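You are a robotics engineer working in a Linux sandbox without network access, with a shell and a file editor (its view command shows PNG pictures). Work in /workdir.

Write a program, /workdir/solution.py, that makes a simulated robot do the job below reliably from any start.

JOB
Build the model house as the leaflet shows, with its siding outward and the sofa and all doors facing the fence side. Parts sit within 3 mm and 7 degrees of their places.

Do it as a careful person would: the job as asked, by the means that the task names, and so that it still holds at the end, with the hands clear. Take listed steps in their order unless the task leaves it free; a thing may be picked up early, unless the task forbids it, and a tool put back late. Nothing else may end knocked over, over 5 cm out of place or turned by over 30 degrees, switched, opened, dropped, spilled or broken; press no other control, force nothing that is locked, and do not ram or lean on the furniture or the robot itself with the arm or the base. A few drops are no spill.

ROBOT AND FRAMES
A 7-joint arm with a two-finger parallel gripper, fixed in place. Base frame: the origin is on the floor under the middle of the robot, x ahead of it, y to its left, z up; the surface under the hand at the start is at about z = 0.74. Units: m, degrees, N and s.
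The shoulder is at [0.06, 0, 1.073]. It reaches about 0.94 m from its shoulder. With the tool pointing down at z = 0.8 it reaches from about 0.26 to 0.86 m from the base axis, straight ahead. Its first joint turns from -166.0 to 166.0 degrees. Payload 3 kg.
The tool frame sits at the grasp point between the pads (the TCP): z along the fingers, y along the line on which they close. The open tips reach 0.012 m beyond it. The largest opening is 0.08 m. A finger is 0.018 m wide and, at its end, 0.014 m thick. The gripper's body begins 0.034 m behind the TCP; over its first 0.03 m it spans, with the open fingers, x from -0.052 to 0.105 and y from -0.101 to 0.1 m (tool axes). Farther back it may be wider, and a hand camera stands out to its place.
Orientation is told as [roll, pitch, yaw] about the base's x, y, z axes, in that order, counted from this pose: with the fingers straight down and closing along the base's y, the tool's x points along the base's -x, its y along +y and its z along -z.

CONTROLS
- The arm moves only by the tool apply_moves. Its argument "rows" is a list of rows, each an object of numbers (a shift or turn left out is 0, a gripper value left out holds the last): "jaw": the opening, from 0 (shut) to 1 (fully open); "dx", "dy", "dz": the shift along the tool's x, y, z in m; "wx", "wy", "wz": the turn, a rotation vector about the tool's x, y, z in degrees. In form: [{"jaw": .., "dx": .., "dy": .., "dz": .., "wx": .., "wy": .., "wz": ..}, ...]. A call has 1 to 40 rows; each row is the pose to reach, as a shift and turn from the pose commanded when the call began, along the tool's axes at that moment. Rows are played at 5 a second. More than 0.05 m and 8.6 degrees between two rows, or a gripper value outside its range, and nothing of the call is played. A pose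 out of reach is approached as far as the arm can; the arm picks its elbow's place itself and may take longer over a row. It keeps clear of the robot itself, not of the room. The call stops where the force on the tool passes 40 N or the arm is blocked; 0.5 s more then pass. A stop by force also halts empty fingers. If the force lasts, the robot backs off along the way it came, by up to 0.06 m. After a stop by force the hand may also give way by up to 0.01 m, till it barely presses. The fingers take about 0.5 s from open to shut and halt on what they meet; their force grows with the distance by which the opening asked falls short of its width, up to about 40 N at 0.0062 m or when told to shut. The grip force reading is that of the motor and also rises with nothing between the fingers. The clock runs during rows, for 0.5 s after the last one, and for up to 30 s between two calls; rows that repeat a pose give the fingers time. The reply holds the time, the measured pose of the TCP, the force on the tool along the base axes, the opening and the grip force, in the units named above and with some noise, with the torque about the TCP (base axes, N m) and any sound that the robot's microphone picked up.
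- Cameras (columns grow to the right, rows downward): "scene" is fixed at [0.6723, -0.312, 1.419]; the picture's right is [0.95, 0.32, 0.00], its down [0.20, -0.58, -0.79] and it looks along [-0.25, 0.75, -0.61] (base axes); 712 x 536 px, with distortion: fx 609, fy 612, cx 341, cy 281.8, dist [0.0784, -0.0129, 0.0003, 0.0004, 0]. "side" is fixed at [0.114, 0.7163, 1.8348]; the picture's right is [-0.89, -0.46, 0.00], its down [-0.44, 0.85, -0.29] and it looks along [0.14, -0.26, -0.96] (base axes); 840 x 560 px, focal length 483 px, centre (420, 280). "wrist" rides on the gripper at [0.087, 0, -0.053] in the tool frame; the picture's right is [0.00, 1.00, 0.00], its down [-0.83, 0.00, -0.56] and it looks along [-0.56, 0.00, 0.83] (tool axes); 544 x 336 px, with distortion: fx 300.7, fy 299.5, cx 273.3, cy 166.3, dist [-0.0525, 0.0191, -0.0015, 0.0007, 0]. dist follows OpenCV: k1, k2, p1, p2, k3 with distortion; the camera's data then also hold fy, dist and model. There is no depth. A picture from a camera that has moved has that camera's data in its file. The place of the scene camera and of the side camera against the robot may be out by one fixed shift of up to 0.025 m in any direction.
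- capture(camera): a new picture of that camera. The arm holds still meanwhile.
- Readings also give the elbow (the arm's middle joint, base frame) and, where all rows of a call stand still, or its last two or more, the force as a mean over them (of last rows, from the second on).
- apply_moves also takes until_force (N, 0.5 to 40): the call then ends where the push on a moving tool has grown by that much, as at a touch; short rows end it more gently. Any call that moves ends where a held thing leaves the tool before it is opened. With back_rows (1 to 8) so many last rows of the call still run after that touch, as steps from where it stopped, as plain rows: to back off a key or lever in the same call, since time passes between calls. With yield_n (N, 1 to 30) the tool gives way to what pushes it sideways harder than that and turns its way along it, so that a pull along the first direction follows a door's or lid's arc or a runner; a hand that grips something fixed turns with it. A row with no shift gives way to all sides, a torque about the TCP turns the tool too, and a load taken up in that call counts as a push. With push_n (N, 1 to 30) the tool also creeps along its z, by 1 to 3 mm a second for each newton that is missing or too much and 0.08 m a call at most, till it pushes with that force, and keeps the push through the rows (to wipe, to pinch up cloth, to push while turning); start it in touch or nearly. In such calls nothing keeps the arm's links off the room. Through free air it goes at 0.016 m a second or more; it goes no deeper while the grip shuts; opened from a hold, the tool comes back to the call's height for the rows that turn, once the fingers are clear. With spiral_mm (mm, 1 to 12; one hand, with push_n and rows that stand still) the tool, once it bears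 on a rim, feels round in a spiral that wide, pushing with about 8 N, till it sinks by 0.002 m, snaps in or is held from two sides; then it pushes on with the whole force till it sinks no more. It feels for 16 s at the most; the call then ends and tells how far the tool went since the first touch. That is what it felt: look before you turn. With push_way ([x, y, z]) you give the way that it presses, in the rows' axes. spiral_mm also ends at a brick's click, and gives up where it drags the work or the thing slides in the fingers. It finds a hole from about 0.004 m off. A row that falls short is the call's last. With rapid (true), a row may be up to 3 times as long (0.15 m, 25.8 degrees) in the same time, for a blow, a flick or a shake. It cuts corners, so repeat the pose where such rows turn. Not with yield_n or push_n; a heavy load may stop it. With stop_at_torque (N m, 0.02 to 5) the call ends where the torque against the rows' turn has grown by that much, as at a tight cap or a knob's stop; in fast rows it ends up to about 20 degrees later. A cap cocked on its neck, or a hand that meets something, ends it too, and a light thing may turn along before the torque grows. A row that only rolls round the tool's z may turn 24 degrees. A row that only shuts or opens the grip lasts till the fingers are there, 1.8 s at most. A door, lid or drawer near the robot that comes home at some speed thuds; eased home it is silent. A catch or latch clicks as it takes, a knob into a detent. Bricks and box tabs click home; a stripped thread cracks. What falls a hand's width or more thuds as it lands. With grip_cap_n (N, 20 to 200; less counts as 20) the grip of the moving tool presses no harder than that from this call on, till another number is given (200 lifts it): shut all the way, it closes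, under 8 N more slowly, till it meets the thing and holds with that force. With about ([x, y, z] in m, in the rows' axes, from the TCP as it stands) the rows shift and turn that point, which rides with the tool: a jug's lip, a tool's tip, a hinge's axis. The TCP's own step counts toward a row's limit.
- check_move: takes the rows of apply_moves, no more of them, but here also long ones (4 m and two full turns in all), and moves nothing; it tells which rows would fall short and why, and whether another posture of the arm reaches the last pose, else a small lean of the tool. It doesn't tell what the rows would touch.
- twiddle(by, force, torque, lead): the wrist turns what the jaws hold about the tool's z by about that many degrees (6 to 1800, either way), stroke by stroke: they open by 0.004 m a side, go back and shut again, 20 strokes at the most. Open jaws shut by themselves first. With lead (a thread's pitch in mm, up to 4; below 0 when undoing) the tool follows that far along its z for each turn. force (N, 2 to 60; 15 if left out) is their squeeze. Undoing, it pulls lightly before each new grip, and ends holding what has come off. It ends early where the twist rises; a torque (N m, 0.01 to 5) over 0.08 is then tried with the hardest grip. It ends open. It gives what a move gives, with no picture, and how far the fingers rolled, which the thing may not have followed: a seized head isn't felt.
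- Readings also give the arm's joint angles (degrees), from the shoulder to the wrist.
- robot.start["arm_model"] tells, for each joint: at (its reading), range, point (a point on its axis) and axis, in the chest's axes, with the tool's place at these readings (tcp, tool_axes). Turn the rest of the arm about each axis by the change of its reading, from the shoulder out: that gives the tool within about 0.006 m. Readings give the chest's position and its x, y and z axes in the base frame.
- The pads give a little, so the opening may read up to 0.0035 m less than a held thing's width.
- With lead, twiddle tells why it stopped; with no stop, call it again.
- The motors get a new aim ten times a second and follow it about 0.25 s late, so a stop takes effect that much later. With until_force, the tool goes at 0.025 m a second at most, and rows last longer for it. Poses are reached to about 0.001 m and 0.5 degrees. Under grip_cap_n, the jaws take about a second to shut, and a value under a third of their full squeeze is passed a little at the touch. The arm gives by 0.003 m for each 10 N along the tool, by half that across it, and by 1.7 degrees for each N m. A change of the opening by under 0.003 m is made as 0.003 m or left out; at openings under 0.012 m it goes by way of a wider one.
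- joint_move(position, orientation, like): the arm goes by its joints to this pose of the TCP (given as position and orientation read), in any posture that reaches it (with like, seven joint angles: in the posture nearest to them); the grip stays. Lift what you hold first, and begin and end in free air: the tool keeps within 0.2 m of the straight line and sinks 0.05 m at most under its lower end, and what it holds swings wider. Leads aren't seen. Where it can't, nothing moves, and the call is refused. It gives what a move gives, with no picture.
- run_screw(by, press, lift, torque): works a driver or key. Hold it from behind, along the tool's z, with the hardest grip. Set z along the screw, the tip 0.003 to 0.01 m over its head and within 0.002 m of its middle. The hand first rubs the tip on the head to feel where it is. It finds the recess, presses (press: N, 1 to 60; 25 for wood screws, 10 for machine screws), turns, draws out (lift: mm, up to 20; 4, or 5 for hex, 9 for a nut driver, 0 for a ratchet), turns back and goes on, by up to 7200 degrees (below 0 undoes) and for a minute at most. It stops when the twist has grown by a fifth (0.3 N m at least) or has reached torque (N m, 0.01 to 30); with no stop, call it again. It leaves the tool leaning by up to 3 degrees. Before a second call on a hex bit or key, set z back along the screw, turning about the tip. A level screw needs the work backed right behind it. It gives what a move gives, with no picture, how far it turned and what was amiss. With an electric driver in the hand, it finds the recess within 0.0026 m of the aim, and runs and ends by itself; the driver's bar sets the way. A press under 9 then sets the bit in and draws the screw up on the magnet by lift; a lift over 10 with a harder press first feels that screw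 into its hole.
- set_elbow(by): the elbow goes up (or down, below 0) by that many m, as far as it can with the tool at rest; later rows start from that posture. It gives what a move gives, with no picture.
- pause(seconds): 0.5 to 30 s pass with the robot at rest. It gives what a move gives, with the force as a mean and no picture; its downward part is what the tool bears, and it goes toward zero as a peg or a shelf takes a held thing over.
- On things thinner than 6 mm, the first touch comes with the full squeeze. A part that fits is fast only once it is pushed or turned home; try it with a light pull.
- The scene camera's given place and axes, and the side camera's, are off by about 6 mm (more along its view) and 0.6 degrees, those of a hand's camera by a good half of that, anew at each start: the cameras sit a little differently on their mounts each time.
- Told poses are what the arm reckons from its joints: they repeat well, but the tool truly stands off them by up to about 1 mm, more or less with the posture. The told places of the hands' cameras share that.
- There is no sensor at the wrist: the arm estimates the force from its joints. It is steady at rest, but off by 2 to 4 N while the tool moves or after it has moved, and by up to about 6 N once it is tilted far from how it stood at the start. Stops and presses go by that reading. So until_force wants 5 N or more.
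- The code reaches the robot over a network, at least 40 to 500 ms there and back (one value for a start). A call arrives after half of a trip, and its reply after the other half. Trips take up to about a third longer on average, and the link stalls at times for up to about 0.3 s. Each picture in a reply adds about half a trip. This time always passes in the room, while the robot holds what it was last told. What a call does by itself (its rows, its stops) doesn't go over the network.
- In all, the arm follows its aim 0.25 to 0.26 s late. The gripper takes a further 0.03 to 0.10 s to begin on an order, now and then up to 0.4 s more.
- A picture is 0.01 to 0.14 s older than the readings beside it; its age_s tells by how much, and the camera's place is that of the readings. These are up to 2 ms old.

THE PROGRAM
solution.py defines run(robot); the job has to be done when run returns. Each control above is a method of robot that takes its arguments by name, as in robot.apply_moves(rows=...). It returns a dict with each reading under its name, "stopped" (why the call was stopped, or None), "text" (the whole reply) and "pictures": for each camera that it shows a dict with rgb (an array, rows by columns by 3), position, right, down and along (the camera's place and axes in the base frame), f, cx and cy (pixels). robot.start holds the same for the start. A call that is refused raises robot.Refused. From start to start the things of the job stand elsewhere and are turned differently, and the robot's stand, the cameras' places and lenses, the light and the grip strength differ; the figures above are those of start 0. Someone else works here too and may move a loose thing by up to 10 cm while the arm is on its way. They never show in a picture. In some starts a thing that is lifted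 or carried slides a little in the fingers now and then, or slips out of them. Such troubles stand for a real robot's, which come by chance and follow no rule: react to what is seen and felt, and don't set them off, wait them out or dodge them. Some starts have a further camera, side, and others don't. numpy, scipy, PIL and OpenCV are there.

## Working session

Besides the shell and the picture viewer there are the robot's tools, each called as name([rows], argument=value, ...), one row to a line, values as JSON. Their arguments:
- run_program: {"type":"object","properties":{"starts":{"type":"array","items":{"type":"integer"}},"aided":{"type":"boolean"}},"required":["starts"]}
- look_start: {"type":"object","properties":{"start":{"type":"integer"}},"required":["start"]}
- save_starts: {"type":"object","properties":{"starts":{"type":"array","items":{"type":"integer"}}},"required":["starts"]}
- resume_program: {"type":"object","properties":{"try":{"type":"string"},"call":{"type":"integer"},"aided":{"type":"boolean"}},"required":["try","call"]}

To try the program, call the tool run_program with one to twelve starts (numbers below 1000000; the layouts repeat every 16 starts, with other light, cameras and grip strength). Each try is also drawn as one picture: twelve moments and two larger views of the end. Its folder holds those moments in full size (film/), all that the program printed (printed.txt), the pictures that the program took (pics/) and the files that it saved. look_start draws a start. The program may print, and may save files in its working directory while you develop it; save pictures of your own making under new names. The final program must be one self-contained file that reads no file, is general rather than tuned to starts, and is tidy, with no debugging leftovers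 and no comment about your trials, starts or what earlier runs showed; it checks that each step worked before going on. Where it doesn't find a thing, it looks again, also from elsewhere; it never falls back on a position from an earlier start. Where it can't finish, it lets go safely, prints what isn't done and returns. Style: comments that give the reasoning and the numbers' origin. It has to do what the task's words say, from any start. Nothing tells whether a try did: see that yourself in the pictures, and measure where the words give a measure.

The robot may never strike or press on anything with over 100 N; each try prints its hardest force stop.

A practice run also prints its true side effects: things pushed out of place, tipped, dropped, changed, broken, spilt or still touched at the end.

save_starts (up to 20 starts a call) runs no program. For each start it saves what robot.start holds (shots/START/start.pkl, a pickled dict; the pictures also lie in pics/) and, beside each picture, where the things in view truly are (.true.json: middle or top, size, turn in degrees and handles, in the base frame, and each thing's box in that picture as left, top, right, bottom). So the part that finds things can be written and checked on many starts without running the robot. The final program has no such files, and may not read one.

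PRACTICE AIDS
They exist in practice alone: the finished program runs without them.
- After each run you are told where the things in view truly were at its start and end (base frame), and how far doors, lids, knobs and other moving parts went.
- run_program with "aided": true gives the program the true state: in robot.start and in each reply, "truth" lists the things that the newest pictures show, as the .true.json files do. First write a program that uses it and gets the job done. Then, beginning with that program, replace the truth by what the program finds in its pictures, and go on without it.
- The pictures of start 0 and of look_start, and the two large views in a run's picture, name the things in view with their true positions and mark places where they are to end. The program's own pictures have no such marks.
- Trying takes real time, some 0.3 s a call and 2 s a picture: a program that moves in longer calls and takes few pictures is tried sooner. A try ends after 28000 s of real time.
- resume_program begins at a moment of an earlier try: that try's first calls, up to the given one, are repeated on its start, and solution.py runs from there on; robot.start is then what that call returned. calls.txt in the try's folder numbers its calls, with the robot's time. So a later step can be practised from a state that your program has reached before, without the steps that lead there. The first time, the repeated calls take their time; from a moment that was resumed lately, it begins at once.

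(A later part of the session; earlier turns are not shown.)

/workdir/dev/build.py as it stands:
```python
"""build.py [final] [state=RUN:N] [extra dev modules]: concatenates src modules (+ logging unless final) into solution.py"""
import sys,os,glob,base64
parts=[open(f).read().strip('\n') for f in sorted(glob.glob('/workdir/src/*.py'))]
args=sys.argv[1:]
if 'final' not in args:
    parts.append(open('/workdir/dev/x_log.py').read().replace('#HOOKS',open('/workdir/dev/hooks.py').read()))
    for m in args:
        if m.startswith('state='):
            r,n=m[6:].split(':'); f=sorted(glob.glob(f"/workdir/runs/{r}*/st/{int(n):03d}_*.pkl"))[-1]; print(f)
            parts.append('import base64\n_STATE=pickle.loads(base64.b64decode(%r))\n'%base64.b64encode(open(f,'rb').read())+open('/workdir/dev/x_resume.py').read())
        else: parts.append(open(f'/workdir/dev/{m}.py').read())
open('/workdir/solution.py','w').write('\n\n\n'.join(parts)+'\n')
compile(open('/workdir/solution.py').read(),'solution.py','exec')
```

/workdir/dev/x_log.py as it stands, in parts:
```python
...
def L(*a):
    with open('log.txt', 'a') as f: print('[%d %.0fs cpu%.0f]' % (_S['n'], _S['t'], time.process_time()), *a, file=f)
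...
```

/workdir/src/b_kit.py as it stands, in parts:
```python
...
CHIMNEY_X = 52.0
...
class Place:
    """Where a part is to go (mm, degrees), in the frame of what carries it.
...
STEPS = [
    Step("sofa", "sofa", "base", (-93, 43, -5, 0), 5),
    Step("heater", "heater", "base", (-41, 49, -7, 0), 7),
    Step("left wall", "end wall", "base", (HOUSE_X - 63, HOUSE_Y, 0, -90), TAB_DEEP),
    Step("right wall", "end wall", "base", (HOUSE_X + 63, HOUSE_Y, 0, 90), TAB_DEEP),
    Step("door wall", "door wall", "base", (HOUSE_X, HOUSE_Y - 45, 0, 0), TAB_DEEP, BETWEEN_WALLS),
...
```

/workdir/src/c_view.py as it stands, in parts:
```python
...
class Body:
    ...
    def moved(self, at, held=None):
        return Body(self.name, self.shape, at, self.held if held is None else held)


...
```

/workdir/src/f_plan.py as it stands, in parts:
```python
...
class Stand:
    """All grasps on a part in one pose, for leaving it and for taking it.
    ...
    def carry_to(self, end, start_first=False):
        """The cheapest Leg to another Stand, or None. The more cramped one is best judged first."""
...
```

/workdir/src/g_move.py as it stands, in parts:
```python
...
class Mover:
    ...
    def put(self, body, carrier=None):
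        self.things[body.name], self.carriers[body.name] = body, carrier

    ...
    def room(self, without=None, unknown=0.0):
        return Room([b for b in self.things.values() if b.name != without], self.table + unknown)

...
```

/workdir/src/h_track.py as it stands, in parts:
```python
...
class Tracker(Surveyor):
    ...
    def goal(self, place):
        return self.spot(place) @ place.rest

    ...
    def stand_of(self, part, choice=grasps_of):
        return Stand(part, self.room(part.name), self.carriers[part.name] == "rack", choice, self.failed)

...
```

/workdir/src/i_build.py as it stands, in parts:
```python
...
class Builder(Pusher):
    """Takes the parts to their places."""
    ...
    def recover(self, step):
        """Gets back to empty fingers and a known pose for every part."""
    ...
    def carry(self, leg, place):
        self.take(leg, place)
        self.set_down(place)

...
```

run_program(starts=[238,235,237], aided=true)

```text
start 238: the program ran to its end; ended at 902 s after 426 calls; force stops 0; side effects: none; picture: runs/035_start238/film.png
truly, at the start (base frame, m): garden base middle [0.522, 0.267, 0.75], turned -89.0 degrees; end wall middle [0.468, 0.633, 0.789], turned -108.0 degrees; end wall middle [0.511, 0.619, 0.789], turned -108.0 degrees; window wall middle [0.554, 0.605, 0.785], turned -108.0 degrees; door wall middle [0.425, 0.646, 0.785], turned -108.0 degrees; fence panel middle [0.632, 0.628, 0.768], turned -108.0 degrees; fence panel middle [0.605, 0.542, 0.768], turned -108.0 degrees; model sofa middle [0.358, 0.424, 0.753], turned 64.0 degrees; model water heater middle [0.352, 0.255, 0.763], turned -70.0 degrees; attic floor middle [0.55, 0.005, 0.753], turned -90.0 degrees;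 house roof middle [0.423, -0.007, 0.768], turned -89.0 degrees; chimney middle [0.284, 0.442, 0.761], turned 169.0 degrees; model garage middle [0.636, -0.194, 0.762], turned 58.0 degrees; garage roof middle [0.388, -0.175, 0.748], turned -107.0 degrees; model pool middle [0.268, 0.233, 0.75], turned -22.0 degrees; model doghouse middle [0.73, -0.062, 0.755], turned -73.0 degrees
truly, at the end (base frame, m): garden base middle [0.52, 0.267, 0.75], turned -88.0 degrees; end wall middle [0.551, 0.406, 0.791], turned -178.0 degrees; end wall middle [0.555, 0.279, 0.791], turned 2.0 degrees; window wall middle [0.598, 0.344, 0.787], turned 92.0 degrees; door wall middle [0.508, 0.341, 0.787], turned -88.0 degrees; fence panel middle [0.429, 0.386, 0.77], turned -88.0 degrees; fence panel middle [0.431, 0.292, 0.77], turned -88.0 degrees; model sofa middle [0.56, 0.361, 0.768], turned -88.0 degrees; model water heater middle [0.568, 0.309, 0.776], turned -82.0 degrees; attic floor middle [0.553, 0.343, 0.835], turned -88.0 degrees; house roof middle [0.553, 0.343, 0.858], turned -89.0 degrees; chimney middle [0.554, 0.29, 0.877], turned 91.0 degrees; model garage middle [0.566, 0.227, 0.777], turned -88.0 degrees; garage roof middle [0.567, 0.227, 0.8], turned -88.0 degrees; model pool middle [0.576, 0.145, 0.765], turned -131.0 degrees; model doghouse middle [0.478, 0.142, 0.77], turned -88.0 degrees
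garage: it slipped out of the fingers
The house is built.

start 235: the program ran to its end; ended at 987 s after 446 calls; force stops 0; side effects: none; picture: runs/035_start235/film.png
truly, at the start (base frame, m): garden base middle [0.559, 0.143, 0.75], turned -84.0 degrees; end wall middle [0.539, 0.456, 0.789], turned -75.0 degrees; end wall middle [0.583, 0.467, 0.789], turned -75.0 degrees; window wall middle [0.627, 0.479, 0.785], turned -75.0 degrees; door wall middle [0.496, 0.444, 0.785], turned -75.0 degrees; fence panel middle [0.681, 0.54, 0.768], turned -75.0 degrees; fence panel middle [0.704, 0.453, 0.768], turned -75.0 degrees; model sofa middle [0.39, 0.18, 0.753], turned -38.0 degrees; model water heater middle [0.384, 0.055, 0.763], turned 114.0 degrees; attic floor middle [0.714, -0.352, 0.753], turned 47.0 degrees; house roof middle [0.532, -0.172, 0.768], turned -100.0 degrees; chimney middle [0.736, -0.173, 0.761], turned -156.0 degrees; model garage middle [0.391, -0.247, 0.762], turned 74.0 degrees; garage roof middle [0.525, -0.361, 0.748], turned -94.0 degrees; model pool middle [0.416, -0.149, 0.75], turned 111.0 degrees; model doghouse middle [0.814, -0.142, 0.755], turned -100.0 degrees
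truly, at the end (base frame, m): garden base middle [0.556, 0.142, 0.75], turned -85.0 degrees; end wall middle [0.58, 0.283, 0.791], turned -175.0 degrees; end wall middle [0.59, 0.157, 0.791], turned 5.0 degrees; window wall middle [0.63, 0.223, 0.787], turned 95.0 degrees; door wall middle [0.54, 0.216, 0.787], turned -85.0 degrees; fence panel middle [0.458, 0.257, 0.77], turned 95.0 degrees; fence panel middle [0.466, 0.163, 0.77], turned -85.0 degrees; model water heater middle [0.601, 0.187, 0.776], turned 125.0 degrees; attic floor middle [0.585, 0.22, 0.835], turned 95.0 degrees; house roof middle [0.584, 0.22, 0.858], turned -85.0 degrees; chimney middle [0.589, 0.168, 0.877], turned -175.0 degrees; model garage middle [0.604, 0.106, 0.777], turned -85.0 degrees; garage roof middle [0.604, 0.106, 0.8], turned 95.0 degrees; model pool middle [0.619, 0.023, 0.765], turned -150.0 degrees; model doghouse middle [0.522, 0.015, 0.77], turned -85.0 degrees; leaflet middle [0.825, 0.117, 0.873], turned -95.0 degrees
garage roof: it isn't where it was
garage roof: it slipped out of the fingers
The house is built.

start 237: the program ran to its end; ended at 983 s after 412 calls; force stops 0; side effects: none; picture: runs/035_start237/film.png
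truly, at the start (base frame, m): garden base middle [0.305, 0.425, 0.75], turned -45.0 degrees; end wall middle [0.101, 0.659, 0.789], turned -19.0 degrees; end wall middle [0.116, 0.702, 0.789], turned -19.0 degrees; window wall middle [0.131, 0.744, 0.785], turned -19.0 degrees; door wall middle [0.086, 0.617, 0.785], turned -19.0 degrees; fence panel middle [0.111, 0.823, 0.768], turned -19.0 degrees; fence panel middle [0.196, 0.793, 0.768], turned -19.0 degrees; model sofa middle [0.118, 0.315, 0.753], turned -15.0 degrees; model water heater middle [0.145, 0.376, 0.763], turned 62.0 degrees; attic floor middle [0.6, 0.28, 0.753], turned -37.0 degrees; house roof middle [0.456, 0.2, 0.768], turned -50.0 degrees; chimney middle [0.208, 0.275, 0.761], turned 46.0 degrees; model garage middle [0.291, 0.181, 0.762], turned 33.0 degrees; garage roof middle [0.602, 0.011, 0.748], turned -37.0 degrees; model pool middle [0.042, 0.496, 0.75], turned 165.0 degrees; model doghouse middle [0.49, 0.481, 0.755], turned 31.0 degrees
truly, at the end (base frame, m): garden base middle [0.305, 0.423, 0.75], turned -44.0 degrees; end wall middle [0.23, 0.544, 0.791], turned -134.0 degrees; end wall middle [0.32, 0.457, 0.791], turned 46.0 degrees; window wall middle [0.307, 0.533, 0.787], turned 136.0 degrees; door wall middle [0.244, 0.469, 0.787], turned -44.0 degrees; fence panel middle [0.156, 0.445, 0.77], turned -45.0 degrees; fence panel middle [0.224, 0.379, 0.77], turned -44.0 degrees; model sofa middle [0.269, 0.519, 0.768], turned -44.0 degrees; model water heater middle [0.31, 0.486, 0.776], turned 61.0 degrees; attic floor middle [0.275, 0.501, 0.835], turned 136.0 degrees; house roof middle [0.274, 0.501, 0.858], turned -44.0 degrees; chimney middle [0.312, 0.464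, 0.877], turned 46.0 degrees; model garage middle [0.365, 0.428, 0.777], turned -44.0 degrees; garage roof middle [0.364, 0.428, 0.8], turned 136.0 degrees; model pool middle [0.43, 0.374, 0.765], turned -165.0 degrees; model doghouse middle [0.363, 0.305, 0.77], turned -44.0 degrees
house roof: the jaws didn't close on it
The house is built.
```

```bash
cd /workdir; for s in 238 235 237; do echo == $s; grep -E "PRINT|PLACED|SPIRAL|trace|MAKE|PUSH" runs/035_start$s/log.txt | cut -c1-190; done; grep -A14 "TAKE chimney" runs/035_start238/log.txt | cut -c1-200
```

```text
== 238
[51 111s cpu35]   PLACED sofa e0.81 p0.59 v2 back-0.34 -0.6 0.1 0.1 -0.0 0.2 -0.5 vs truth [ 0.6 -0.5 -0.4] yaw -1.1 tilt 0
[70 145s cpu38]   PLACED heater e0.68 p0.54 v2 back-0.03 -0.1 0.2 -0.4 0.3 -0.1 0.2 vs truth [ 0.1 -0.9 -0.2] yaw -0.0 tilt 0
[91 196s cpu41]   SPIRAL [-4.  -1.8 -7.4] 3.9 -1.7 7.5 -0.7 -0.4 -0.4
[98 205s cpu43]   PLACED wall 2 e0.87 p0.67 v2 back-0.46 0.4 -0.1 -0.1 -0.3 -0.5 0.1 vs truth [ 0.3 -0.1 -0.5] yaw -0.2 tilt 0
[117 241s cpu46]   PLACED wall 3 e0.84 p0.65 v2 back-0.38 0.5 0.4 0.0 0.2 -0.2 0.0 vs truth [ 0.7 -0.8 -0.5] yaw -0.3 tilt 0
[133 274s cpu48]   SPIRAL [ 0.4 -0.1 -6.5] 0.1 -0.5 6.5 -0.2 0.1 -0.1
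[139 281s cpu51]   PLACED wall 1 e0.93 p0.85 v2 back-0.54 -0.3 1.5 -0.1 0.9 -0.1 -0.1 vs truth [ 1.4 -0.9 -0.6] yaw -0.5 tilt 0
[160 329s cpu56]   PLACED wall 4 e0.77 p0.80 v2 back-0.75 0.6 -0.6 -0.7 -0.4 0.0 0.0 vs truth [ 0.7  0.  -1.2] yaw -0.3 tilt 0
[172 359s cpu57] PRINT garage: it slipped out of the fingers
[180 371s cpu69]   trace garage e0.85 p0.80 [ 0.678 -0.058  0.762] up [-0. -0.  1.] vs truth [ 0.2 -1.2 -0.1] yaw -0.7 tilt 0
[189 402s cpu80]   trace garage e0.80 p0.78 [ 0.678 -0.059  0.762] up [-0.  0.  1.] vs truth [ 0.3 -1.4 -0.3] yaw -0.6 tilt 0
[205 444s cpu82]   SPIRAL [ 0.5 -0.4 -5.1] 1.3 -0.5 5.0 -0.1 -0.3 0.1
[211 451s cpu84]   PLACED garage e0.87 p0.73 v2 back-0.12 0.5 -0.0 -0.1 0.2 -0.0 0.3 vs truth [ 0.7 -0.2 -0.3] yaw -0.1 tilt 0
[219 464s cpu85]   PLACED sofa e0.83 p0.40 v4 back-0.34 -0.7 -0.0 0.1 0.3 0.4 0.1 vs truth [ 0.6 -0.2 -0.1] yaw -0.3 tilt 0
[219 464s cpu86]   PLACED heater e0.76 p0.44 v4 back+0.02 -0.4 0.4 0.6 0.7 0.1 0.0 vs truth [ 0.2 -0.3  1. ] yaw -0.0 tilt 0
[219 464s cpu88]   PLACED wall 2 e0.83 p0.34 v4 back-0.34 0.4 0.1 0.0 0.0 -0.4 0.6 vs truth [ 0.2 -1.1 -0.4] yaw 0.2 tilt 0
[219 464s cpu89]   PLACED wall 3 e0.89 p0.63 v4 back-0.39 0.4 0.2 0.0 0.1 0.2 0.0 vs truth [ 0.4 -0.9 -0.4] yaw -0.3 tilt 0
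[219 464s cpu91]   PLACED wall 1 e0.93 p0.72 v4 back-0.74 -0.3 0.9 0.2 0.5 0.1 0.0 vs truth [ 0.9 -1.1 -0. ] yaw -0.4 tilt 0
[219 464s cpu94]   PLACED wall 4 e0.74 p0.82 v4 back-0.83 0.5 0.5 -0.2 0.4 0.3 0.1 vs truth [-0.2 -0.1 -0.3] yaw -0.3 tilt 0
[219 464s cpu95]   PLACED garage e0.91 p0.75 v4 back-0.17 0.2 0.0 -0.1 0.1 0.5 0.2 vs truth [ 0.5 -0.1 -0.3] yaw -0.2 tilt 0
[239 511s cpu99]   PLACED attic floor e0.76 p0.86 v2 back-0.00 -0.3 -0.3 -0.1 0.4 -0.1 -0.3 vs truth [ 0.5 -0.3 -0.2] yaw -0.6 tilt 0
[260 550s cpu102]   PLACED garage roof e0.80 p0.83 v2 back+0.00 -0.4 -0.6 0.4 -0.3 -0.2 0.1 vs truth [ 0.5 -0.5 -0.4] yaw 0.1 tilt 0
[280 589s cpu106]   PLACED house roof e0.75 p0.79 v2 back-0.09 -0.5 0.6 0.8 0.6 0.3 0.7 vs truth [ 0.5 -0.5  0.7] yaw 0.7 tilt 0
[301 633s cpu109]   PLACED pool e0.90 p0.79 v2 back+0.01 -0.6 0.2 0.1 0.7 0.1 -0.2 vs truth [-0.  -0.9 -0.3] yaw -0.0 tilt 0
[320 666s cpu111]   PLACED doghouse e0.81 p0.55 v2 back-0.12 -0.7 -0.8 0.3 -1.0 0.1 -0.0 vs truth [ 0.7 -0.7 -0.2] yaw -0.4 tilt 0
[339 701s cpu113]   PLACED chimney e0.80 p0.60 v2 back+0.02 -0.3 0.5 -0.4 0.2 0.7 0.1 vs truth [ 0.6 -0.3 -1. ] yaw 0.2 tilt 0
[358 750s cpu133]   PLACED fence 2 e0.85 p0.80 v2 back+0.03 1.0 -0.1 -0.2 0.5 -0.6 0.6 vs truth [ 0.9 -0.4 -0.3] yaw 0.7 tilt 0
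[377 784s cpu137]   PLACED fence 2 e0.85 p0.66 v2 back+0.12 -0.4 -0.2 0.3 -0.3 0.1 0.4 vs truth [ 0.5 -0.2 -0. ] yaw 0.0 tilt 0
[396 823s cpu146]   PLACED fence 1 e0.87 p0.87 v2 back-0.03 0.2 0.3 -0.8 -0.3 0.1 -0.0 vs truth [ 0.9 -0.  -0.5] yaw -0.2 tilt 0
[417 869s cpu152]   PLACED fence 1 e0.83 p0.75 v2 back-0.07 0.6 0.4 0.2 0.3 -0.7 0.6 vs truth [ 0.1 -0.2 -0. ] yaw 0.2 tilt 0
[425 886s cpu156]   PLACED garage roof e0.81 p0.81 v4 back-0.01 0.5 0.4 0.8 0.5 0.1 -0.2 vs truth [ 0.2 -0.7  0.4] yaw -0.3 tilt 0
[425 886s cpu161]   PLACED house roof e0.81 p0.74 v4 back-0.09 0.1 -0.2 0.2 -0.4 -0.1 0.3 vs truth [ 0.6 -0.9  0.7] yaw 0.2 tilt 0
[425 886s cpu162]   PLACED pool e0.92 p0.87 v4 back+0.00 -0.9 -0.3 -0.1 0.0 0.5 0.1 vs truth [-0.4 -0.8 -0. ] yaw -0.0 tilt 0
[425 886s cpu162]   PLACED doghouse e0.87 p0.44 v4 back-0.13 -0.6 -0.4 -0.0 0.2 0.2 0.6 vs truth [ 0.5 -0.8  0.1] yaw 0.2 tilt 0
[425 886s cpu163]   PLACED chimney e0.77 p0.64 v4 back-0.02 0.4 0.5 -0.7 0.8 -0.3 -0.0 vs truth [ 0.7 -0.2  0.1] yaw -0.1 tilt 0
[425 886s cpu165]   PLACED fence 2 e0.70 p0.35 v4 back-0.01 -0.4 -0.0 0.0 -0.1 -0.0 0.3 vs truth [ 0.8 -0.2  0.1] yaw -0.1 tilt 0
[425 886s cpu167]   PLACED fence 1 e0.72 p0.31 v4 back-0.06 -0.1 -0.3 -0.1 -0.7 -0.2 0.3 vs truth [ 0.  -0.5  0.1] yaw -0.1 tilt 0
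[426 902s cpu167] PRINT The house is built.
== 235
[51 110s cpu35]   PLACED sofa e0.82 p0.63 v2 back-0.37 -0.0 0.3 0.4 0.0 0.3 -1.2 vs truth [-0.   0.5  0.1] yaw -1.7 tilt 0
[71 145s cpu37]   PLACED heater e0.73 p0.47 v2 back+0.04 0.5 0.4 -0.3 0.4 -0.2 0.0 vs truth [ 0.5 -0.   0.2] yaw -0.0 tilt 0
[91 181s cpu41]   PLACED wall 2 e0.89 p0.67 v2 back-0.47 -0.2 -0.1 -0.0 -0.2 -0.2 0.0 vs truth [-0.3  0.5 -0.6] yaw -0.4 tilt 0
[110 215s cpu44]   PLACED wall 3 e0.79 p0.77 v2 back-0.45 0.3 0.4 -0.2 0.3 -0.2 -0.2 vs truth [-0.1  0.1 -0.5] yaw -0.6 tilt 0
[129 254s cpu48]   PLACED wall 1 e0.93 p0.82 v2 back-0.44 -0.3 1.1 0.4 1.0 -0.1 -0.1 vs truth [ 0.  -0.3  0.3] yaw -0.5 tilt 0
[150 301s cpu52]   PLACED wall 4 e0.91 p0.77 v2 back-0.51 -0.2 0.7 -0.1 0.5 -0.2 -0.2 vs truth [-0.1 -0.6 -0.1] yaw 0.3 tilt 0
[168 342s cpu55]   SPIRAL [-2.8 -0.3 -4.5] -0.1 -2.8 4.5 -1.0 -0.2 -0.0
[175 354s cpu58]   PLACED garage e0.93 p0.70 v2 back-0.14 0.2 -0.4 -0.3 0.2 -0.2 -0.1 vs truth [ 0.  -0.5 -0.3] yaw 0.3 tilt 0
[185 376s cpu60]   NOT PLACED sofa e0.80 p0.42 v4 back-0.29 -0.1 3.4 0.4 8.3 0.1 -0.7 vs truth [ 1.4 -0.1  0.2] yaw -0.3 tilt 0
[194 395s cpu71]   trace sofa e0.85 p0.47 [0.593 0.24  0.768] up [0.01 0.04 1.  ] vs truth [ 0.6 -0.2  0.3] yaw 1.1 tilt 0
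[203 424s cpu82]   trace sofa e0.83 p0.47 [0.593 0.24  0.768] up [-0.01  0.04  1.  ] vs truth [0.8 0.1 0.5] yaw 0.7 tilt 0
[203 424s cpu83]   PLACED heater e0.80 p0.37 v4 back+0.00 0.4 0.1 0.3 0.7 -0.3 0.0 vs truth [0.7 0.2 1.1] yaw 0.0 tilt 0
[203 424s cpu85]   PLACED wall 2 e0.90 p0.34 v4 back-0.34 0.1 0.2 -0.5 0.1 -0.3 0.1 vs truth [-0.  -0.4 -0.6] yaw 0.5 tilt 0
[203 424s cpu87]   PLACED wall 3 e0.83 p0.69 v4 back-0.38 0.0 0.2 -0.2 0.1 0.3 -0.4 vs truth [-0.2 -0.6 -0.2] yaw -0.1 tilt 0
[203 424s cpu89]   PLACED wall 1 e0.92 p0.68 v4 back-0.58 -0.7 0.2 -0.1 0.2 0.1 -0.0 vs truth [0.  0.4 0.1] yaw 0.3 tilt 0
[203 424s cpu91]   PLACED wall 4 e0.86 p0.77 v4 back-0.88 -0.3 0.1 -0.2 -0.1 -0.1 -0.1 vs truth [-0.6 -0.2 -0. ] yaw 0.2 tilt 0
[203 424s cpu93]   PLACED garage e0.91 p0.77 v4 back-0.12 -0.0 -0.7 -0.2 -0.0 0.1 -0.2 vs truth [-0.3 -0.7  0.1] yaw 0.2 tilt 0
[222 480s cpu97]   PLACED attic floor e0.75 p0.84 v2 back-0.00 0.8 1.1 -0.0 -0.2 -0.0 -0.2 vs truth [-0.3 -0.3 -0.2] yaw 0.3 tilt 0
[226 490s cpu98] PRINT garage roof: it isn't where it was
[236 509s cpu109]   trace garage roof e0.75 p0.81 [ 0.596 -0.424  0.747] up [-0.06 -0.08  1.  ] vs truth [ 0.9  0.4 -1.2] yaw -1.0 tilt 0
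[246 538s cpu117]   trace garage roof e0.77 p0.82 [ 0.597 -0.424  0.748] up [-0.01  0.01  1.  ] vs truth [0.8 0.5 0.4] yaw -0.6 tilt 0
[255 562s cpu117] PRINT garage roof: it slipped out of the fingers
[263 574s cpu127]   trace garage roof e0.76 p0.83 [ 0.596 -0.423  0.749] up [-0.02 -0.    1.  ] vs truth [ 0.4 -1.   1. ] yaw -0.2 tilt 0
[272 602s cpu136]   trace garage roof e0.76 p0.83 [ 0.596 -0.423  0.748] up [-0.01  0.01  1.  ] vs truth [ 0.5 -0.4  0.6] yaw -0.2 tilt 0
[292 647s cpu138]   PLACED garage roof e0.78 p0.81 v2 back+0.00 -0.4 -0.4 0.7 0.0 -0.1 -0.2 vs truth [0.5 0.3 0.1] yaw -0.3 tilt 0
[300 661s cpu142]   PLACED attic floor e0.76 p0.77 v4 back-0.01 0.8 0.9 0.0 -0.0 -0.0 -0.0 vs truth [-0.5 -0.7  0.2] yaw 0.3 tilt 0
[300 661s cpu144]   PLACED garage roof e0.85 p0.77 v4 back+0.00 0.6 0.3 1.0 0.5 0.0 0.1 vs truth [ 0.1 -0.3  0.8] yaw -0.1 tilt 0
[320 703s cpu148]   PLACED house roof e0.73 p0.80 v2 back-0.07 -0.3 0.3 1.0 0.7 0.4 0.3 vs truth [-1.   0.6  0.8] yaw 0.8 tilt 0
[339 739s cpu150]   PLACED pool e0.89 p0.88 v2 back-0.01 -0.5 0.2 -0.0 -0.4 0.5 0.3 vs truth [ 0.1  0.5 -0.3] yaw -0.0 tilt 0
[355 781s cpu155]   SPIRAL [-2.8  1.5 -5.1] -0.2 2.6 5.4 0.3 -2.0 1.4
[361 788s cpu156]   PLACED doghouse e0.82 p0.53 v2 back-0.11 -0.5 0.3 0.3 -0.8 0.7 -0.2 vs truth [ 0.2  0.3 -0.1] yaw -0.4 tilt 0
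[380 823s cpu159]   PLACED chimney e0.83 p0.55 v2 back+0.03 0.2 -0.2 -0.9 -0.1 -0.1 0.3 vs truth [-0.2  0.1  0. ] yaw -0.0 tilt 0
[399 879s cpu187]   PLACED fence 2 e0.84 p0.81 v2 back+0.01 -0.8 -0.6 -0.9 -1.7 -0.0 -0.3 vs truth [-0.2  0.3 -0.7] yaw 0.2 tilt 0
[418 917s cpu192]   PLACED fence 2 e0.86 p0.67 v2 back+0.09 0.1 0.1 0.2 -0.4 0.1 0.4 vs truth [ 0.1 -0.5 -0.1] yaw 0.3 tilt 0
[437 959s cpu199]   PLACED fence 1 e0.85 p0.66 v2 back+0.07 -0.2 -0.1 -0.2 0.2 -0.2 -0.2 vs truth [ 0.3 -0.2  0. ] yaw -0.5 tilt 0
[445 973s cpu202]   PLACED garage roof e0.80 p0.84 v4 back-0.01 0.5 0.3 1.0 0.2 -0.3 0.1 vs truth [ 0.  -0.7  0.3] yaw 0.3 tilt 0
[445 973s cpu205]   PLACED house roof e0.81 p0.77 v4 back-0.07 -0.0 0.1 0.2 0.5 0.1 0.4 vs truth [ 0.2 -0.1  0.5] yaw -0.1 tilt 0
[445 973s cpu206]   PLACED pool e0.92 p0.87 v4 back-0.00 -0.2 -0.1 -0.0 -0.2 1.2 1.3 vs truth [-0.9 -0.3 -0. ] yaw -0.0 tilt 0
[445 973s cpu207]   PLACED doghouse e0.83 p0.61 v4 back-0.13 -0.3 2.8 0.1 6.3 -0.1 0.6 vs truth [ 0.6  0.1 -0. ] yaw 0.4 tilt 0
[445 973s cpu207]   PLACED chimney e0.79 p0.63 v4 back-0.04 0.0 0.4 -0.7 0.5 0.1 0.7 vs truth [-0.4  0.   0.1] yaw 0.2 tilt 0
[445 973s cpu209]   PLACED fence 2 e0.77 p0.41 v4 back-0.06 0.3 -0.6 0.0 -0.9 -0.4 0.2 vs truth [-0.4 -0.7 -0.2] yaw 0.0 tilt 0
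[445 973s cpu212]   PLACED fence 1 e0.76 p0.36 v4 back-0.12 -0.5 -1.0 -0.0 -1.4 0.4 0.1 vs truth [-0.6 -0.5 -0.3] yaw -0.1 tilt 0
[446 987s cpu212] PRINT The house is built.
== 237
[52 128s cpu37]   PLACED sofa e0.77 p0.65 v2 back-0.32 0.4 0.4 -0.0 0.2 -0.1 -0.8 vs truth [-0.7 -0.1 -0.7] yaw -1.4 tilt 0
[72 168s cpu40]   PLACED heater e0.73 p0.46 v2 back-0.02 0.5 0.6 0.0 0.6 0.2 -0.2 vs truth [-0.7 -0.8 -0.4] yaw -0.0 tilt 0
[91 208s cpu43]   PLACED wall 2 e0.88 p0.67 v2 back-0.46 0.0 -0.2 -0.0 -0.1 0.1 0.1 vs truth [-0.9  0.  -1. ] yaw -0.4 tilt 0
[111 253s cpu46]   PLACED wall 3 e0.79 p0.82 v2 back-0.45 -0.3 0.7 0.1 0.4 0.4 0.2 vs truth [-0.5 -0.1 -0.9] yaw 0.7 tilt 0
[130 295s cpu50]   PLACED wall 1 e0.89 p0.83 v2 back-0.44 -0.4 1.5 -0.0 1.1 -0.1 -0.2 vs truth [ 0.1  0.5 -0.7] yaw 0.3 tilt 0
[149 341s cpu54]   PLACED wall 4 e0.79 p0.80 v2 back-0.77 -0.3 -0.5 0.0 -0.6 -0.4 0.4 vs truth [ 0.2 -0.3 -0.9] yaw -0.1 tilt 0
[169 387s cpu58]   PLACED garage e0.95 p0.66 v2 back-0.14 -0.6 0.6 -0.0 0.1 0.2 0.0 vs truth [-1.   0.1 -0.7] yaw -0.4 tilt 0
[179 411s cpu60]   PLACED sofa e0.78 p0.41 v4 back-0.30 0.1 0.5 0.4 0.4 0.6 0.4 vs truth [-0.6  0.4 -0.2] yaw -0.1 tilt 0
[179 411s cpu60]   PLACED heater e0.79 p0.40 v4 back-0.03 0.6 -0.2 0.3 0.6 -0.4 -0.1 vs truth [-0.8 -0.6  0.2] yaw -0.0 tilt 0
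[179 411s cpu62]   PLACED wall 2 e0.84 p0.33 v4 back-0.33 0.4 -0.1 -0.0 -0.1 -0.2 0.0 vs truth [-1.  -0.2 -0.9] yaw 0.5 tilt 0
[179 411s cpu65]   PLACED wall 3 e0.82 p0.66 v4 back-0.38 0.1 0.2 -0.1 0.0 0.3 -0.1 vs truth [ 0.1 -0.  -0.9] yaw 0.4 tilt 0
[179 411s cpu67]   PLACED wall 1 e0.90 p0.69 v4 back-0.57 -0.8 0.4 0.4 0.1 0.1 -0.1 vs truth [-0.6  0.6 -0.2] yaw 0.4 tilt 0
[179 411s cpu69]   PLACED wall 4 e0.68 p0.77 v4 back-0.76 0.4 0.4 -0.1 0.3 -0.1 0.4 vs truth [-0.8 -0.  -0.7] yaw -0.1 tilt 0
[179 411s cpu70]   PLACED garage e0.89 p0.74 v4 back-0.13 -0.5 0.3 -0.1 -0.4 0.1 0.2 vs truth [-0.8  0.  -0.6] yaw -0.4 tilt 0
[199 466s cpu75]   PLACED attic floor e0.69 p0.83 v2 back-0.01 -0.6 0.3 -0.2 -0.9 0.1 -0.2 vs truth [-0.2 -0.8 -0.8] yaw 0.3 tilt 0
[219 510s cpu78]   PLACED garage roof e0.76 p0.80 v2 back+0.01 0.0 -0.2 0.5 0.2 0.0 -0.0 vs truth [-0.  -0.2 -0.6] yaw -0.0 tilt 0
[228 529s cpu79] PRINT house roof: the jaws didn't close on it
[239 550s cpu89]   trace house roof e0.86 p0.77 [0.408 0.143 0.769] up [-0.   -0.01  1.  ] vs truth [-0.3 -0.   0.5] yaw 0.1 tilt 0
[248 581s cpu99]   trace house roof e0.82 p0.78 [0.408 0.143 0.768] up [-0. -0.  1.] vs truth [-0.6 -0.   0.3] yaw -0.0 tilt 0
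[268 628s cpu102]   PLACED house roof e0.72 p0.78 v2 back-0.06 -0.6 0.2 1.0 0.2 0.4 0.2 vs truth [-0.5 -0.2  0.2] yaw 0.8 tilt 0
[277 646s cpu105]   PLACED garage roof e0.76 p0.81 v4 back-0.01 0.1 -0.4 0.8 0.3 0.1 -0.1 vs truth [-0.2 -0.3 -0.2] yaw -0.1 tilt 0
[277 646s cpu108]   PLACED house roof e0.79 p0.77 v4 back-0.10 -0.7 -0.1 0.7 0.7 0.1 -0.0 vs truth [-0.8 -0.   0.2] yaw 0.5 tilt 0
[299 697s cpu111]   PLACED pool e0.89 p0.89 v2 back+0.00 -0.5 0.2 0.0 -0.5 0.3 -0.1 vs truth [ 0.  -0.3 -0.9] yaw -0.0 tilt 0
[320 742s cpu113]   PLACED doghouse e0.83 p0.54 v2 back-0.11 0.1 -0.2 0.1 -0.0 0.2 0.3 vs truth [-0.2  0.3 -0.6] yaw 0.8 tilt 0
[340 783s cpu115]   PLACED chimney e0.74 p0.57 v2 back-0.06 0.6 -0.1 -0.6 -0.1 -0.3 1.2 vs truth [-0.6 -0.1 -0.8] yaw 0.6 tilt 0
[359 842s cpu140]   PLACED fence 2 e0.78 p0.80 v2 back+0.00 0.9 0.2 -0.3 1.5 -0.1 -0.6 vs truth [-0.3 -1.2 -1. ] yaw -0.0 tilt 1
[378 882s cpu145]   PLACED fence 2 e0.80 p0.75 v2 back-0.12 -0.1 0.2 0.2 0.7 -0.2 0.5 vs truth [-0.3 -0.2 -0.7] yaw -0.1 tilt 0
[392 933s cpu152]   SPIRAL [ 0.4 -3.3 -7.1] 4.4 -2.6 6.0 -0.2 -1.2 1.1
[399 944s cpu155]   PLACED fence 1 e0.78 p0.63 v2 back+0.09 -0.1 -0.7 0.1 -0.8 0.2 -0.2 vs truth [-0.3 -0.4 -0.4] yaw 0.8 tilt 0
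[411 968s cpu158]   PLACED garage roof e0.76 p0.80 v4 back-0.03 -0.3 -1.0 1.0 0.1 -0.2 -0.1 vs truth [-0.3 -0.  -0.1] yaw 0.4 tilt 0
[411 968s cpu162]   PLACED house roof e0.78 p0.77 v4 back-0.07 0.3 -0.3 0.5 0.3 -0.1 -0.1 vs truth [-0.  -0.7  0.5] yaw -0.2 tilt 0
[411 968s cpu163]   PLACED pool e0.86 p0.89 v4 back+0.00 0.2 -0.8 -0.3 0.5 -0.5 0.9 vs truth [-0.5 -0.3 -0.9] yaw -0.0 tilt 0
[411 968s cpu163]   PLACED doghouse e0.85 p0.51 v4 back-0.09 -0.3 -0.5 0.2 -0.1 0.1 0.3 vs truth [-0.9 -0.5 -0.4] yaw 0.3 tilt 0
[411 968s cpu164]   PLACED chimney e0.72 p0.56 v4 back-0.00 -0.0 0.2 -0.7 0.4 0.3 0.1 vs truth [-0.5  0.5 -0.4] yaw 0.0 tilt 0
[411 968s cpu166]   PLACED fence 2 e0.71 p0.43 v4 back-0.10 0.3 -0.4 -0.0 -0.6 0.1 0.0 vs truth [-0.5 -0.1 -0.4] yaw 0.0 tilt 0
[411 968s cpu168]   PLACED fence 1 e0.64 p0.39 v4 back-0.22 -0.0 -0.9 -0.2 -1.2 -0.0 -0.5 vs truth [-0.7 -0.8 -0.5] yaw 0.5 tilt 0
[412 982s cpu168] PRINT The house is built.
[320 666s cpu112] TAKE chimney c0.4 w17 a80 at [ 0.  0. 48.] lean -0 j7 -15 up [0. 0. 1.]
[324 674s cpu112]   see_part e0.79 p0.85 0.2 0.3 0.1 -0.1 -0.1 0.1 vs truth [ 0.2  0.2 -0. ] yaw -0.5 tilt 0
[326 678s cpu112]   push10 ok at-end [-0.2 -0.1  0.4] F [1.4 0.4 1.3]
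[329 683s cpu112]   taken w 16.1 off -0.2 0.0 0.4 0.0 -0.1 0.0
[331 686s cpu112]   see_held e0.73 p0.69 0.2 -0.1 -0.0 0.0 -1.0 -0.0  vs truth [ 0.9 -0.1  0.1] yaw -0.7 tilt 0
[331 686s cpu112]   see_stand base e0.87 p0.87 0.2 0.5 -0.6 0.0 -0.1 -0.2
[333 690s cpu112]   push5 ok at-end [-0.1 -0.3 -0. ] F [0.4 0.4 1.2]
[334 694s cpu113]   push5 STOP at-end [-0.2 -0.4  2.8] F [-0.3  0.   1.7]
[339 701s cpu113]   see_stand base e0.88 p0.92 -0.1 -0.7 0.5 -0.0 -0.1 0.3
[339 701s cpu113]   PLACED chimney e0.80 p0.60 v2 back+0.02 -0.3 0.5 -0.4 0.2 0.7 0.1 vs truth [ 0.6 -0.3 -1. ] yaw 0.2 tilt 0
[339 701s cpu130] TAKE fence 2 c0.2 w4 a256 at [ 0.  0. 23.] lean -0 j7 -27 up [0. 0. 1.]
[343 726s cpu131]   see_part e0.83 p0.82 -0.2 -0.0 0.0 -0.3 0.1 0.4 vs truth [ 1.1 -0.8 -0.2] yaw 0.6 tilt 0
[345 730s cpu131]   push10 ok at-end [ 0.3  0.2 -0.5] F [-0.2 -0.6  0.4]
[348 735s cpu131]   taken w 4.4 off 0.3 0.0 -0.5 0.0 -0.1 0.0
[348 735s cpu131]   TO rack [ 0. 22.] up [0. 0. 1.] lean -0
```

```bash
cd /workdir && cat dev/x_resume.py dev/x_one.py dev/x_drop.py; ls runs/035_start238/st | grep chimney; grep -n "capture\|apply" runs/035_start238/calls.txt | sed -n 268,290p; sed -n 1,60p dev/x_log.py
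```

```text
def _restore(b):
    d = _STATE; dec = lambda x: x and Body(x[0], _SHAPES[x[1]], x[2], x[3])
    b.things = {x[0]: dec(x) for x in d['things']}; b.carriers = d['carriers']; b.held = dec(d['held']); b.sight.mount = d['mount']; b.sight.table_tint = d['white']
    b.table = d['table']; b.used = dict(d['built']); b.arm.gripping = bool(b.held); b.arm.aim = d['aim']; b.arm.skew = d['skew']; b.arm.at = d['skew'] @ b.arm.at; b.unknown = TALLEST['loose part']; b.views = []
    b.top = Body('table', TABLE_TOP, d['top']); b.lost = {x[0]: dec(x) for x in d['lost']}; b.done = [s for s in STEPS if s.name in d['done']]
    b.slots = [(Place('rack', (*s, 0, y), 8), l) for (s, y), l in zip(itertools.product(RACK_FENCE_SLOTS + RACK_WALL_SLOTS, (0, 180)), d['slots'])]
    if 'old' in d: b.lost[d['old'][0]] = Body(d['old'][0], _SHAPES[d['old'][1]], d['result'])
    return b
Surveyor.survey = _restore
_init = Arm.__init__
def _arm_init(s, robot):
    robot.start = {**robot.start, 'pictures': {'wrist': dict(rgb=np.zeros((8, 8, 3)), f=1, cx=0, cy=0, right=Y, down=X, along=-Z, position=Z)}} if 'position' in robot.start else robot.start
    _init(s, robot); s.told_ahead = _STATE.get('ahead', 0)
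Arm.__init__ = _arm_init
_insist = Builder.insist
Builder.insist = lambda s, step: 1 if step in s.done else _insist(s, step)
# dev: only the next step
def _one(s):
    s.pulled = True
    step = next(x for x in STEPS if x not in s.done and x.name in s.used)
    s.insist(step); s.mend()
Builder.build = _one
# dev experiment: lets each part go once, somewhere on its carry, to exercise the recovery
_dice = np.random.default_rng(int(abs(hash(float(time.time())) + os.getpid()) % 1e6)); _dropped = set()
_travel = Mover.travel
def _dropping_travel(s, target, opening=None):
    if not s.held or s.held.name in _dropped or not _DROP(s.held.name): return _travel(s, target, opening)
    _dropped.add(s.held.name); path = s.way_to(target, None, CLEAR)
    if not path: return _travel(s, target, opening)
    play = s.arm.play; share = _dice.uniform(0, 1.1)
    def cut(poses, opening=None, **o):
        k = min(int(share * len(poses)), len(poses) - 1); start = s.arm.aim; poses = poses[:k + 2]
        rows = [dict(zip(("dx", "dy", "dz", "wx", "wy", "wz"), map(float, np.r_[q[:3], np.degrees(q[3:])]))) for q in (step_of(inv(start) @ p) for p in poses)]
        for r in rows[k:]: r['jaw'] = min(1.0, (s.arm.width + 0.012) / 0.08)
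        s.arm.note(s.arm.robot.apply_moves(rows=rows)); s.arm.aim = poses[-1] if not s.arm.stopped else s.arm.at; s.arm.gripping = False
        L('TEST DROP', s.held.name, 'share %.2f' % share, np.round(apply(s.arm.at @ s.held.at, s.held.shape.middle), 3)); s.arm.play = play
        raise Trouble('it slipped out of the fingers')
    s.arm.play = cut; s.arm.go(path)
Mover.travel = _dropping_travel
_DROP = lambda name, memo={}: memo.setdefault(name, _dice.uniform() < 0.55)
FARTHEST = 0.795
_insist0 = Builder.insist
def _go_on(s, step):
    try: return _insist0(s, step)
    except (Trouble, KeyError) as t:
        L('GAVE UP', step.name, t); _dump(s, 'gaveup')
        if s.held: s.finish(); s.held = None
        s.lost.clear(); return 1
Builder.insist = _go_on
320_do_chimney.pkl
275:275 582.2 s apply_moves
276:276 583.5 s apply_moves
277:277 585.2 s apply_moves
278:278 585.3 s capture
279:279 588.7 s apply_moves
280:280 588.8 s capture
281:281 596.8 s apply_moves
282:282 598.0 s apply_moves
283:283 598.0 s capture
284:284 602.4 s apply_moves
285:285 602.5 s capture
286:286 603.5 s apply_moves
287:287 606.5 s apply_moves
288:288 608.0 s apply_moves
289:289 609.2 s apply_moves
290:290 610.6 s apply_moves
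291:291 615.1 s apply_moves
292:292 615.2 s capture
293:293 617.1 s apply_moves
294:294 618.9 s apply_moves
295:295 621.4 s apply_moves
296:296 622.5 s apply_moves
297:297 624.3 s apply_moves
# ---- development logging
import pickle, time, traceback, os
_LOG = []
_S = {'n': 0, 't': 0, 'truth': None}
def L(*a):
    with open('log.txt', 'a') as f: print('[%d %.0fs cpu%.0f]' % (_S['n'], _S['t'], time.process_time()), *a, file=f)
def fmt(a):
    s = step_of(a); return ' '.join('%.1f' % v for v in np.r_[s[:3] * 1000, np.degrees(s[3:])])
class _R:
    def __init__(s, r): s.r = r; s.start = r.start; s.Refused = r.Refused
    def __getattr__(s, k):
        f = getattr(s.r, k)
        def g(**kw):
            _S['n'] += 1
            try: rep = f(**kw)
            except s.r.Refused as e: L('REFUSED', k, e); raise
            if rep.get('t'): _S['t'] = rep['t']
            if k == 'capture':
                _S['truth'] = rep.get('truth'); _S['pic'] = _S['n']
            else:
                extra = {a: b for a, b in kw.items() if a != 'rows'}
                txt = rep['text']; snd = [l for l in txt.split('\n') if 'sound' in l.lower() or 'heard' in l.lower()]
                if k != 'apply_moves' or (rep['stopped'] and 'as much as was asked' not in rep['stopped']) or snd or 'short' in txt:
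                    L('  call', k, extra if k != 'joint_move' else '', 'stopped:', rep['stopped'], snd, 'F', rep.get('ft_force'), 'w', rep.get('grip_width'), 'j', rep.get('joint angles'), txt[:200] if 'short' in txt else '')
                with open('calls.log', 'a') as fh: print(_S['n'], k, extra, len(kw.get('rows', [])), rep['position'], rep['orientation'], rep['ft_force'], rep['grip_width'], rep['gripper_force'], rep['joint angles'], rep['stopped'], file=fh)
            return rep
        return g
def _wrap(cls, name, before=None, after=None):
    f = getattr(cls, name)
    def g(self, *a, **k):
        c = before(self, *a, **k) if before else None
        r = f(self, *a, **k)
        if after: after(self, r, c, *a, **k)
        return r
    setattr(cls, name, g)
def _F(f): return 'e%.2f p%.2f' % (f.edges, f.paint)
_SHAPES = {**KINDS, 'base': BASE, 'rack': RACK, 'full rack': FULL_RACK, 'leaflet': LEAFLET, 'surroundings': SURROUNDINGS}
def _sn(sh): return [k for k, v in _SHAPES.items() if v is sh][0]
def _dump(b, tag, **more):
    enc = lambda x: x and (x.name, _sn(x.shape), x.at, x.held)
    os.makedirs('st', exist_ok=True)
    pickle.dump(dict(things=[enc(x) for x in b.things.values()], carriers=dict(b.carriers), held=enc(b.held), mount=b.sight.mount, white=b.sight.table_tint,
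        table=b.table, built=dict(b.used), done=[x.name for x in b.done], lost=[enc(x) for x in b.lost.values()], slots=[l for _, l in getattr(b, 'slots', [])], **more, width=b.arm.width, skew=b.arm.skew, aim=b.arm.aim, at=b.arm.at, truth=_S['truth'], pic=_S.get('pic'),
        top=b.top.at if b.top else None, ahead=b.arm.told_ahead), open('st/%03d_%s.pkl' % (_S['n'], tag), 'wb'))
def _vs_truth(body, b):
    body = body.moved(inv(b.arm.skew) @ body.at)
    best = None
    for t in _S['truth'] or []:
        if not isinstance(t, dict) or 'centre' not in t: continue
        c = apply(body.at, body.shape.hull); c = (c.min(0) + c.max(0)) / 2 if 0 else apply(body.at, body.shape.middle); d = c - t['centre']
        if _sn(body.shape).split()[-1] in t['name'] and (best is None or np.linalg.norm(d) < np.linalg.norm(best[0])): best = d, wrap(yaw_of(body.at) - t['yaw'], min(body.shape.period, 180) or 1e-9), t.get('tilt')
    return 'vs truth %s yaw %.1f tilt %s' % (np.round(best[0] * 1000, 1), best[1], best[2]) if best else ''
#HOOKS
_run = run
def run(robot):
    try: _run(_R(robot))
    except Exception: L(traceback.format_exc()); print(traceback.format_exc()[-600:])
    L('END')
```

```bash
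cd /workdir && cat > dev/x_bias.py <<'E'
# dev: sets the chimney in again and again, with its aim off
def _biased(s):
    step = next(x for x in STEPS if x.name == 'chimney'); s.used['chimney'] = 'chimney'
    for bx, by in ((0, -1.6), (0, 1.6), (0, -2.4), (1.6, 0), (-1.5, -1.5), (0, 2.4), (-2.2, 1), (1.3, 1.3)):
        place = Place('house roof', (CHIMNEY_X + bx, by, 26, 0), 18, low_rim=12); L('BIAS', bx, by)
        try:
            s.recover(step); part = s.things['chimney']
            leg = s.stand_of(part).carry_to(Stand(part.moved(s.goal(place)), s.room('chimney')))
            s.carry(leg, place); s.put(s.things['chimney'].moved(s.goal(step.place)), 'house roof')
        except Trouble as t:
            L('TROUBLE', t)
Builder.build = _biased
E
python dev/build.py state=035_start238:320 x_bias
```

```text
/workdir/runs/035_start238/st/320_placed.pkl
```

resume_program(try="035_start238", call=320, aided=true)

```text
start 238: the program ran to its end; ended at 1102 s after 222 calls; force stops 0; side effects: none; picture: runs/036_start238/film.png
truly, at the start (base frame, m): garden base middle [0.522, 0.267, 0.75], turned -89.0 degrees; end wall middle [0.468, 0.633, 0.789], turned -108.0 degrees; end wall middle [0.511, 0.619, 0.789], turned -108.0 degrees; window wall middle [0.554, 0.605, 0.785], turned -108.0 degrees; door wall middle [0.425, 0.646, 0.785], turned -108.0 degrees; fence panel middle [0.632, 0.628, 0.768], turned -108.0 degrees; fence panel middle [0.605, 0.542, 0.768], turned -108.0 degrees; model sofa middle [0.358, 0.424, 0.753], turned 64.0 degrees; model water heater middle [0.352, 0.255, 0.763], turned -70.0 degrees; attic floor middle [0.55, 0.005, 0.753], turned -90.0 degrees; house roof middle [0.423, -0.007, 0.768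], turned -89.0 degrees; chimney middle [0.284, 0.442, 0.761], turned 169.0 degrees; model garage middle [0.636, -0.194, 0.762], turned 58.0 degrees; garage roof middle [0.388, -0.175, 0.748], turned -107.0 degrees; model pool middle [0.268, 0.233, 0.75], turned -22.0 degrees; model doghouse middle [0.73, -0.062, 0.755], turned -73.0 degrees
truly, at the end (base frame, m): garden base middle [0.52, 0.267, 0.75], turned -88.0 degrees; end wall middle [0.551, 0.406, 0.791], turned -178.0 degrees; end wall middle [0.555, 0.279, 0.791], turned 2.0 degrees; window wall middle [0.598, 0.344, 0.787], turned 92.0 degrees; door wall middle [0.508, 0.341, 0.787], turned -88.0 degrees; fence panel middle [0.632, 0.628, 0.768], turned -108.0 degrees; fence panel middle [0.605, 0.542, 0.768], turned -108.0 degrees; model sofa middle [0.56, 0.361, 0.768], turned -88.0 degrees; model water heater middle [0.568, 0.309, 0.776], turned -82.0 degrees; attic floor middle [0.553, 0.342, 0.835], turned -88.0 degrees; house roof middle [0.553, 0.342, 0.858], turned -89.0 degrees; chimney middle [0.554, 0.289, 0.877], turned 91.0 degrees; model garage middle [0.566, 0.227, 0.777], turned -88.0 degrees; garage roof middle [0.567, 0.227, 0.8], turned -88.0 degrees; model pool middle [0.576, 0.145, 0.765], turned -131.0 degrees; model doghouse middle [0.478, 0.142, 0.77], turned -88.0 degrees
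Not done: doghouse, chimney, right fence, left fence
```

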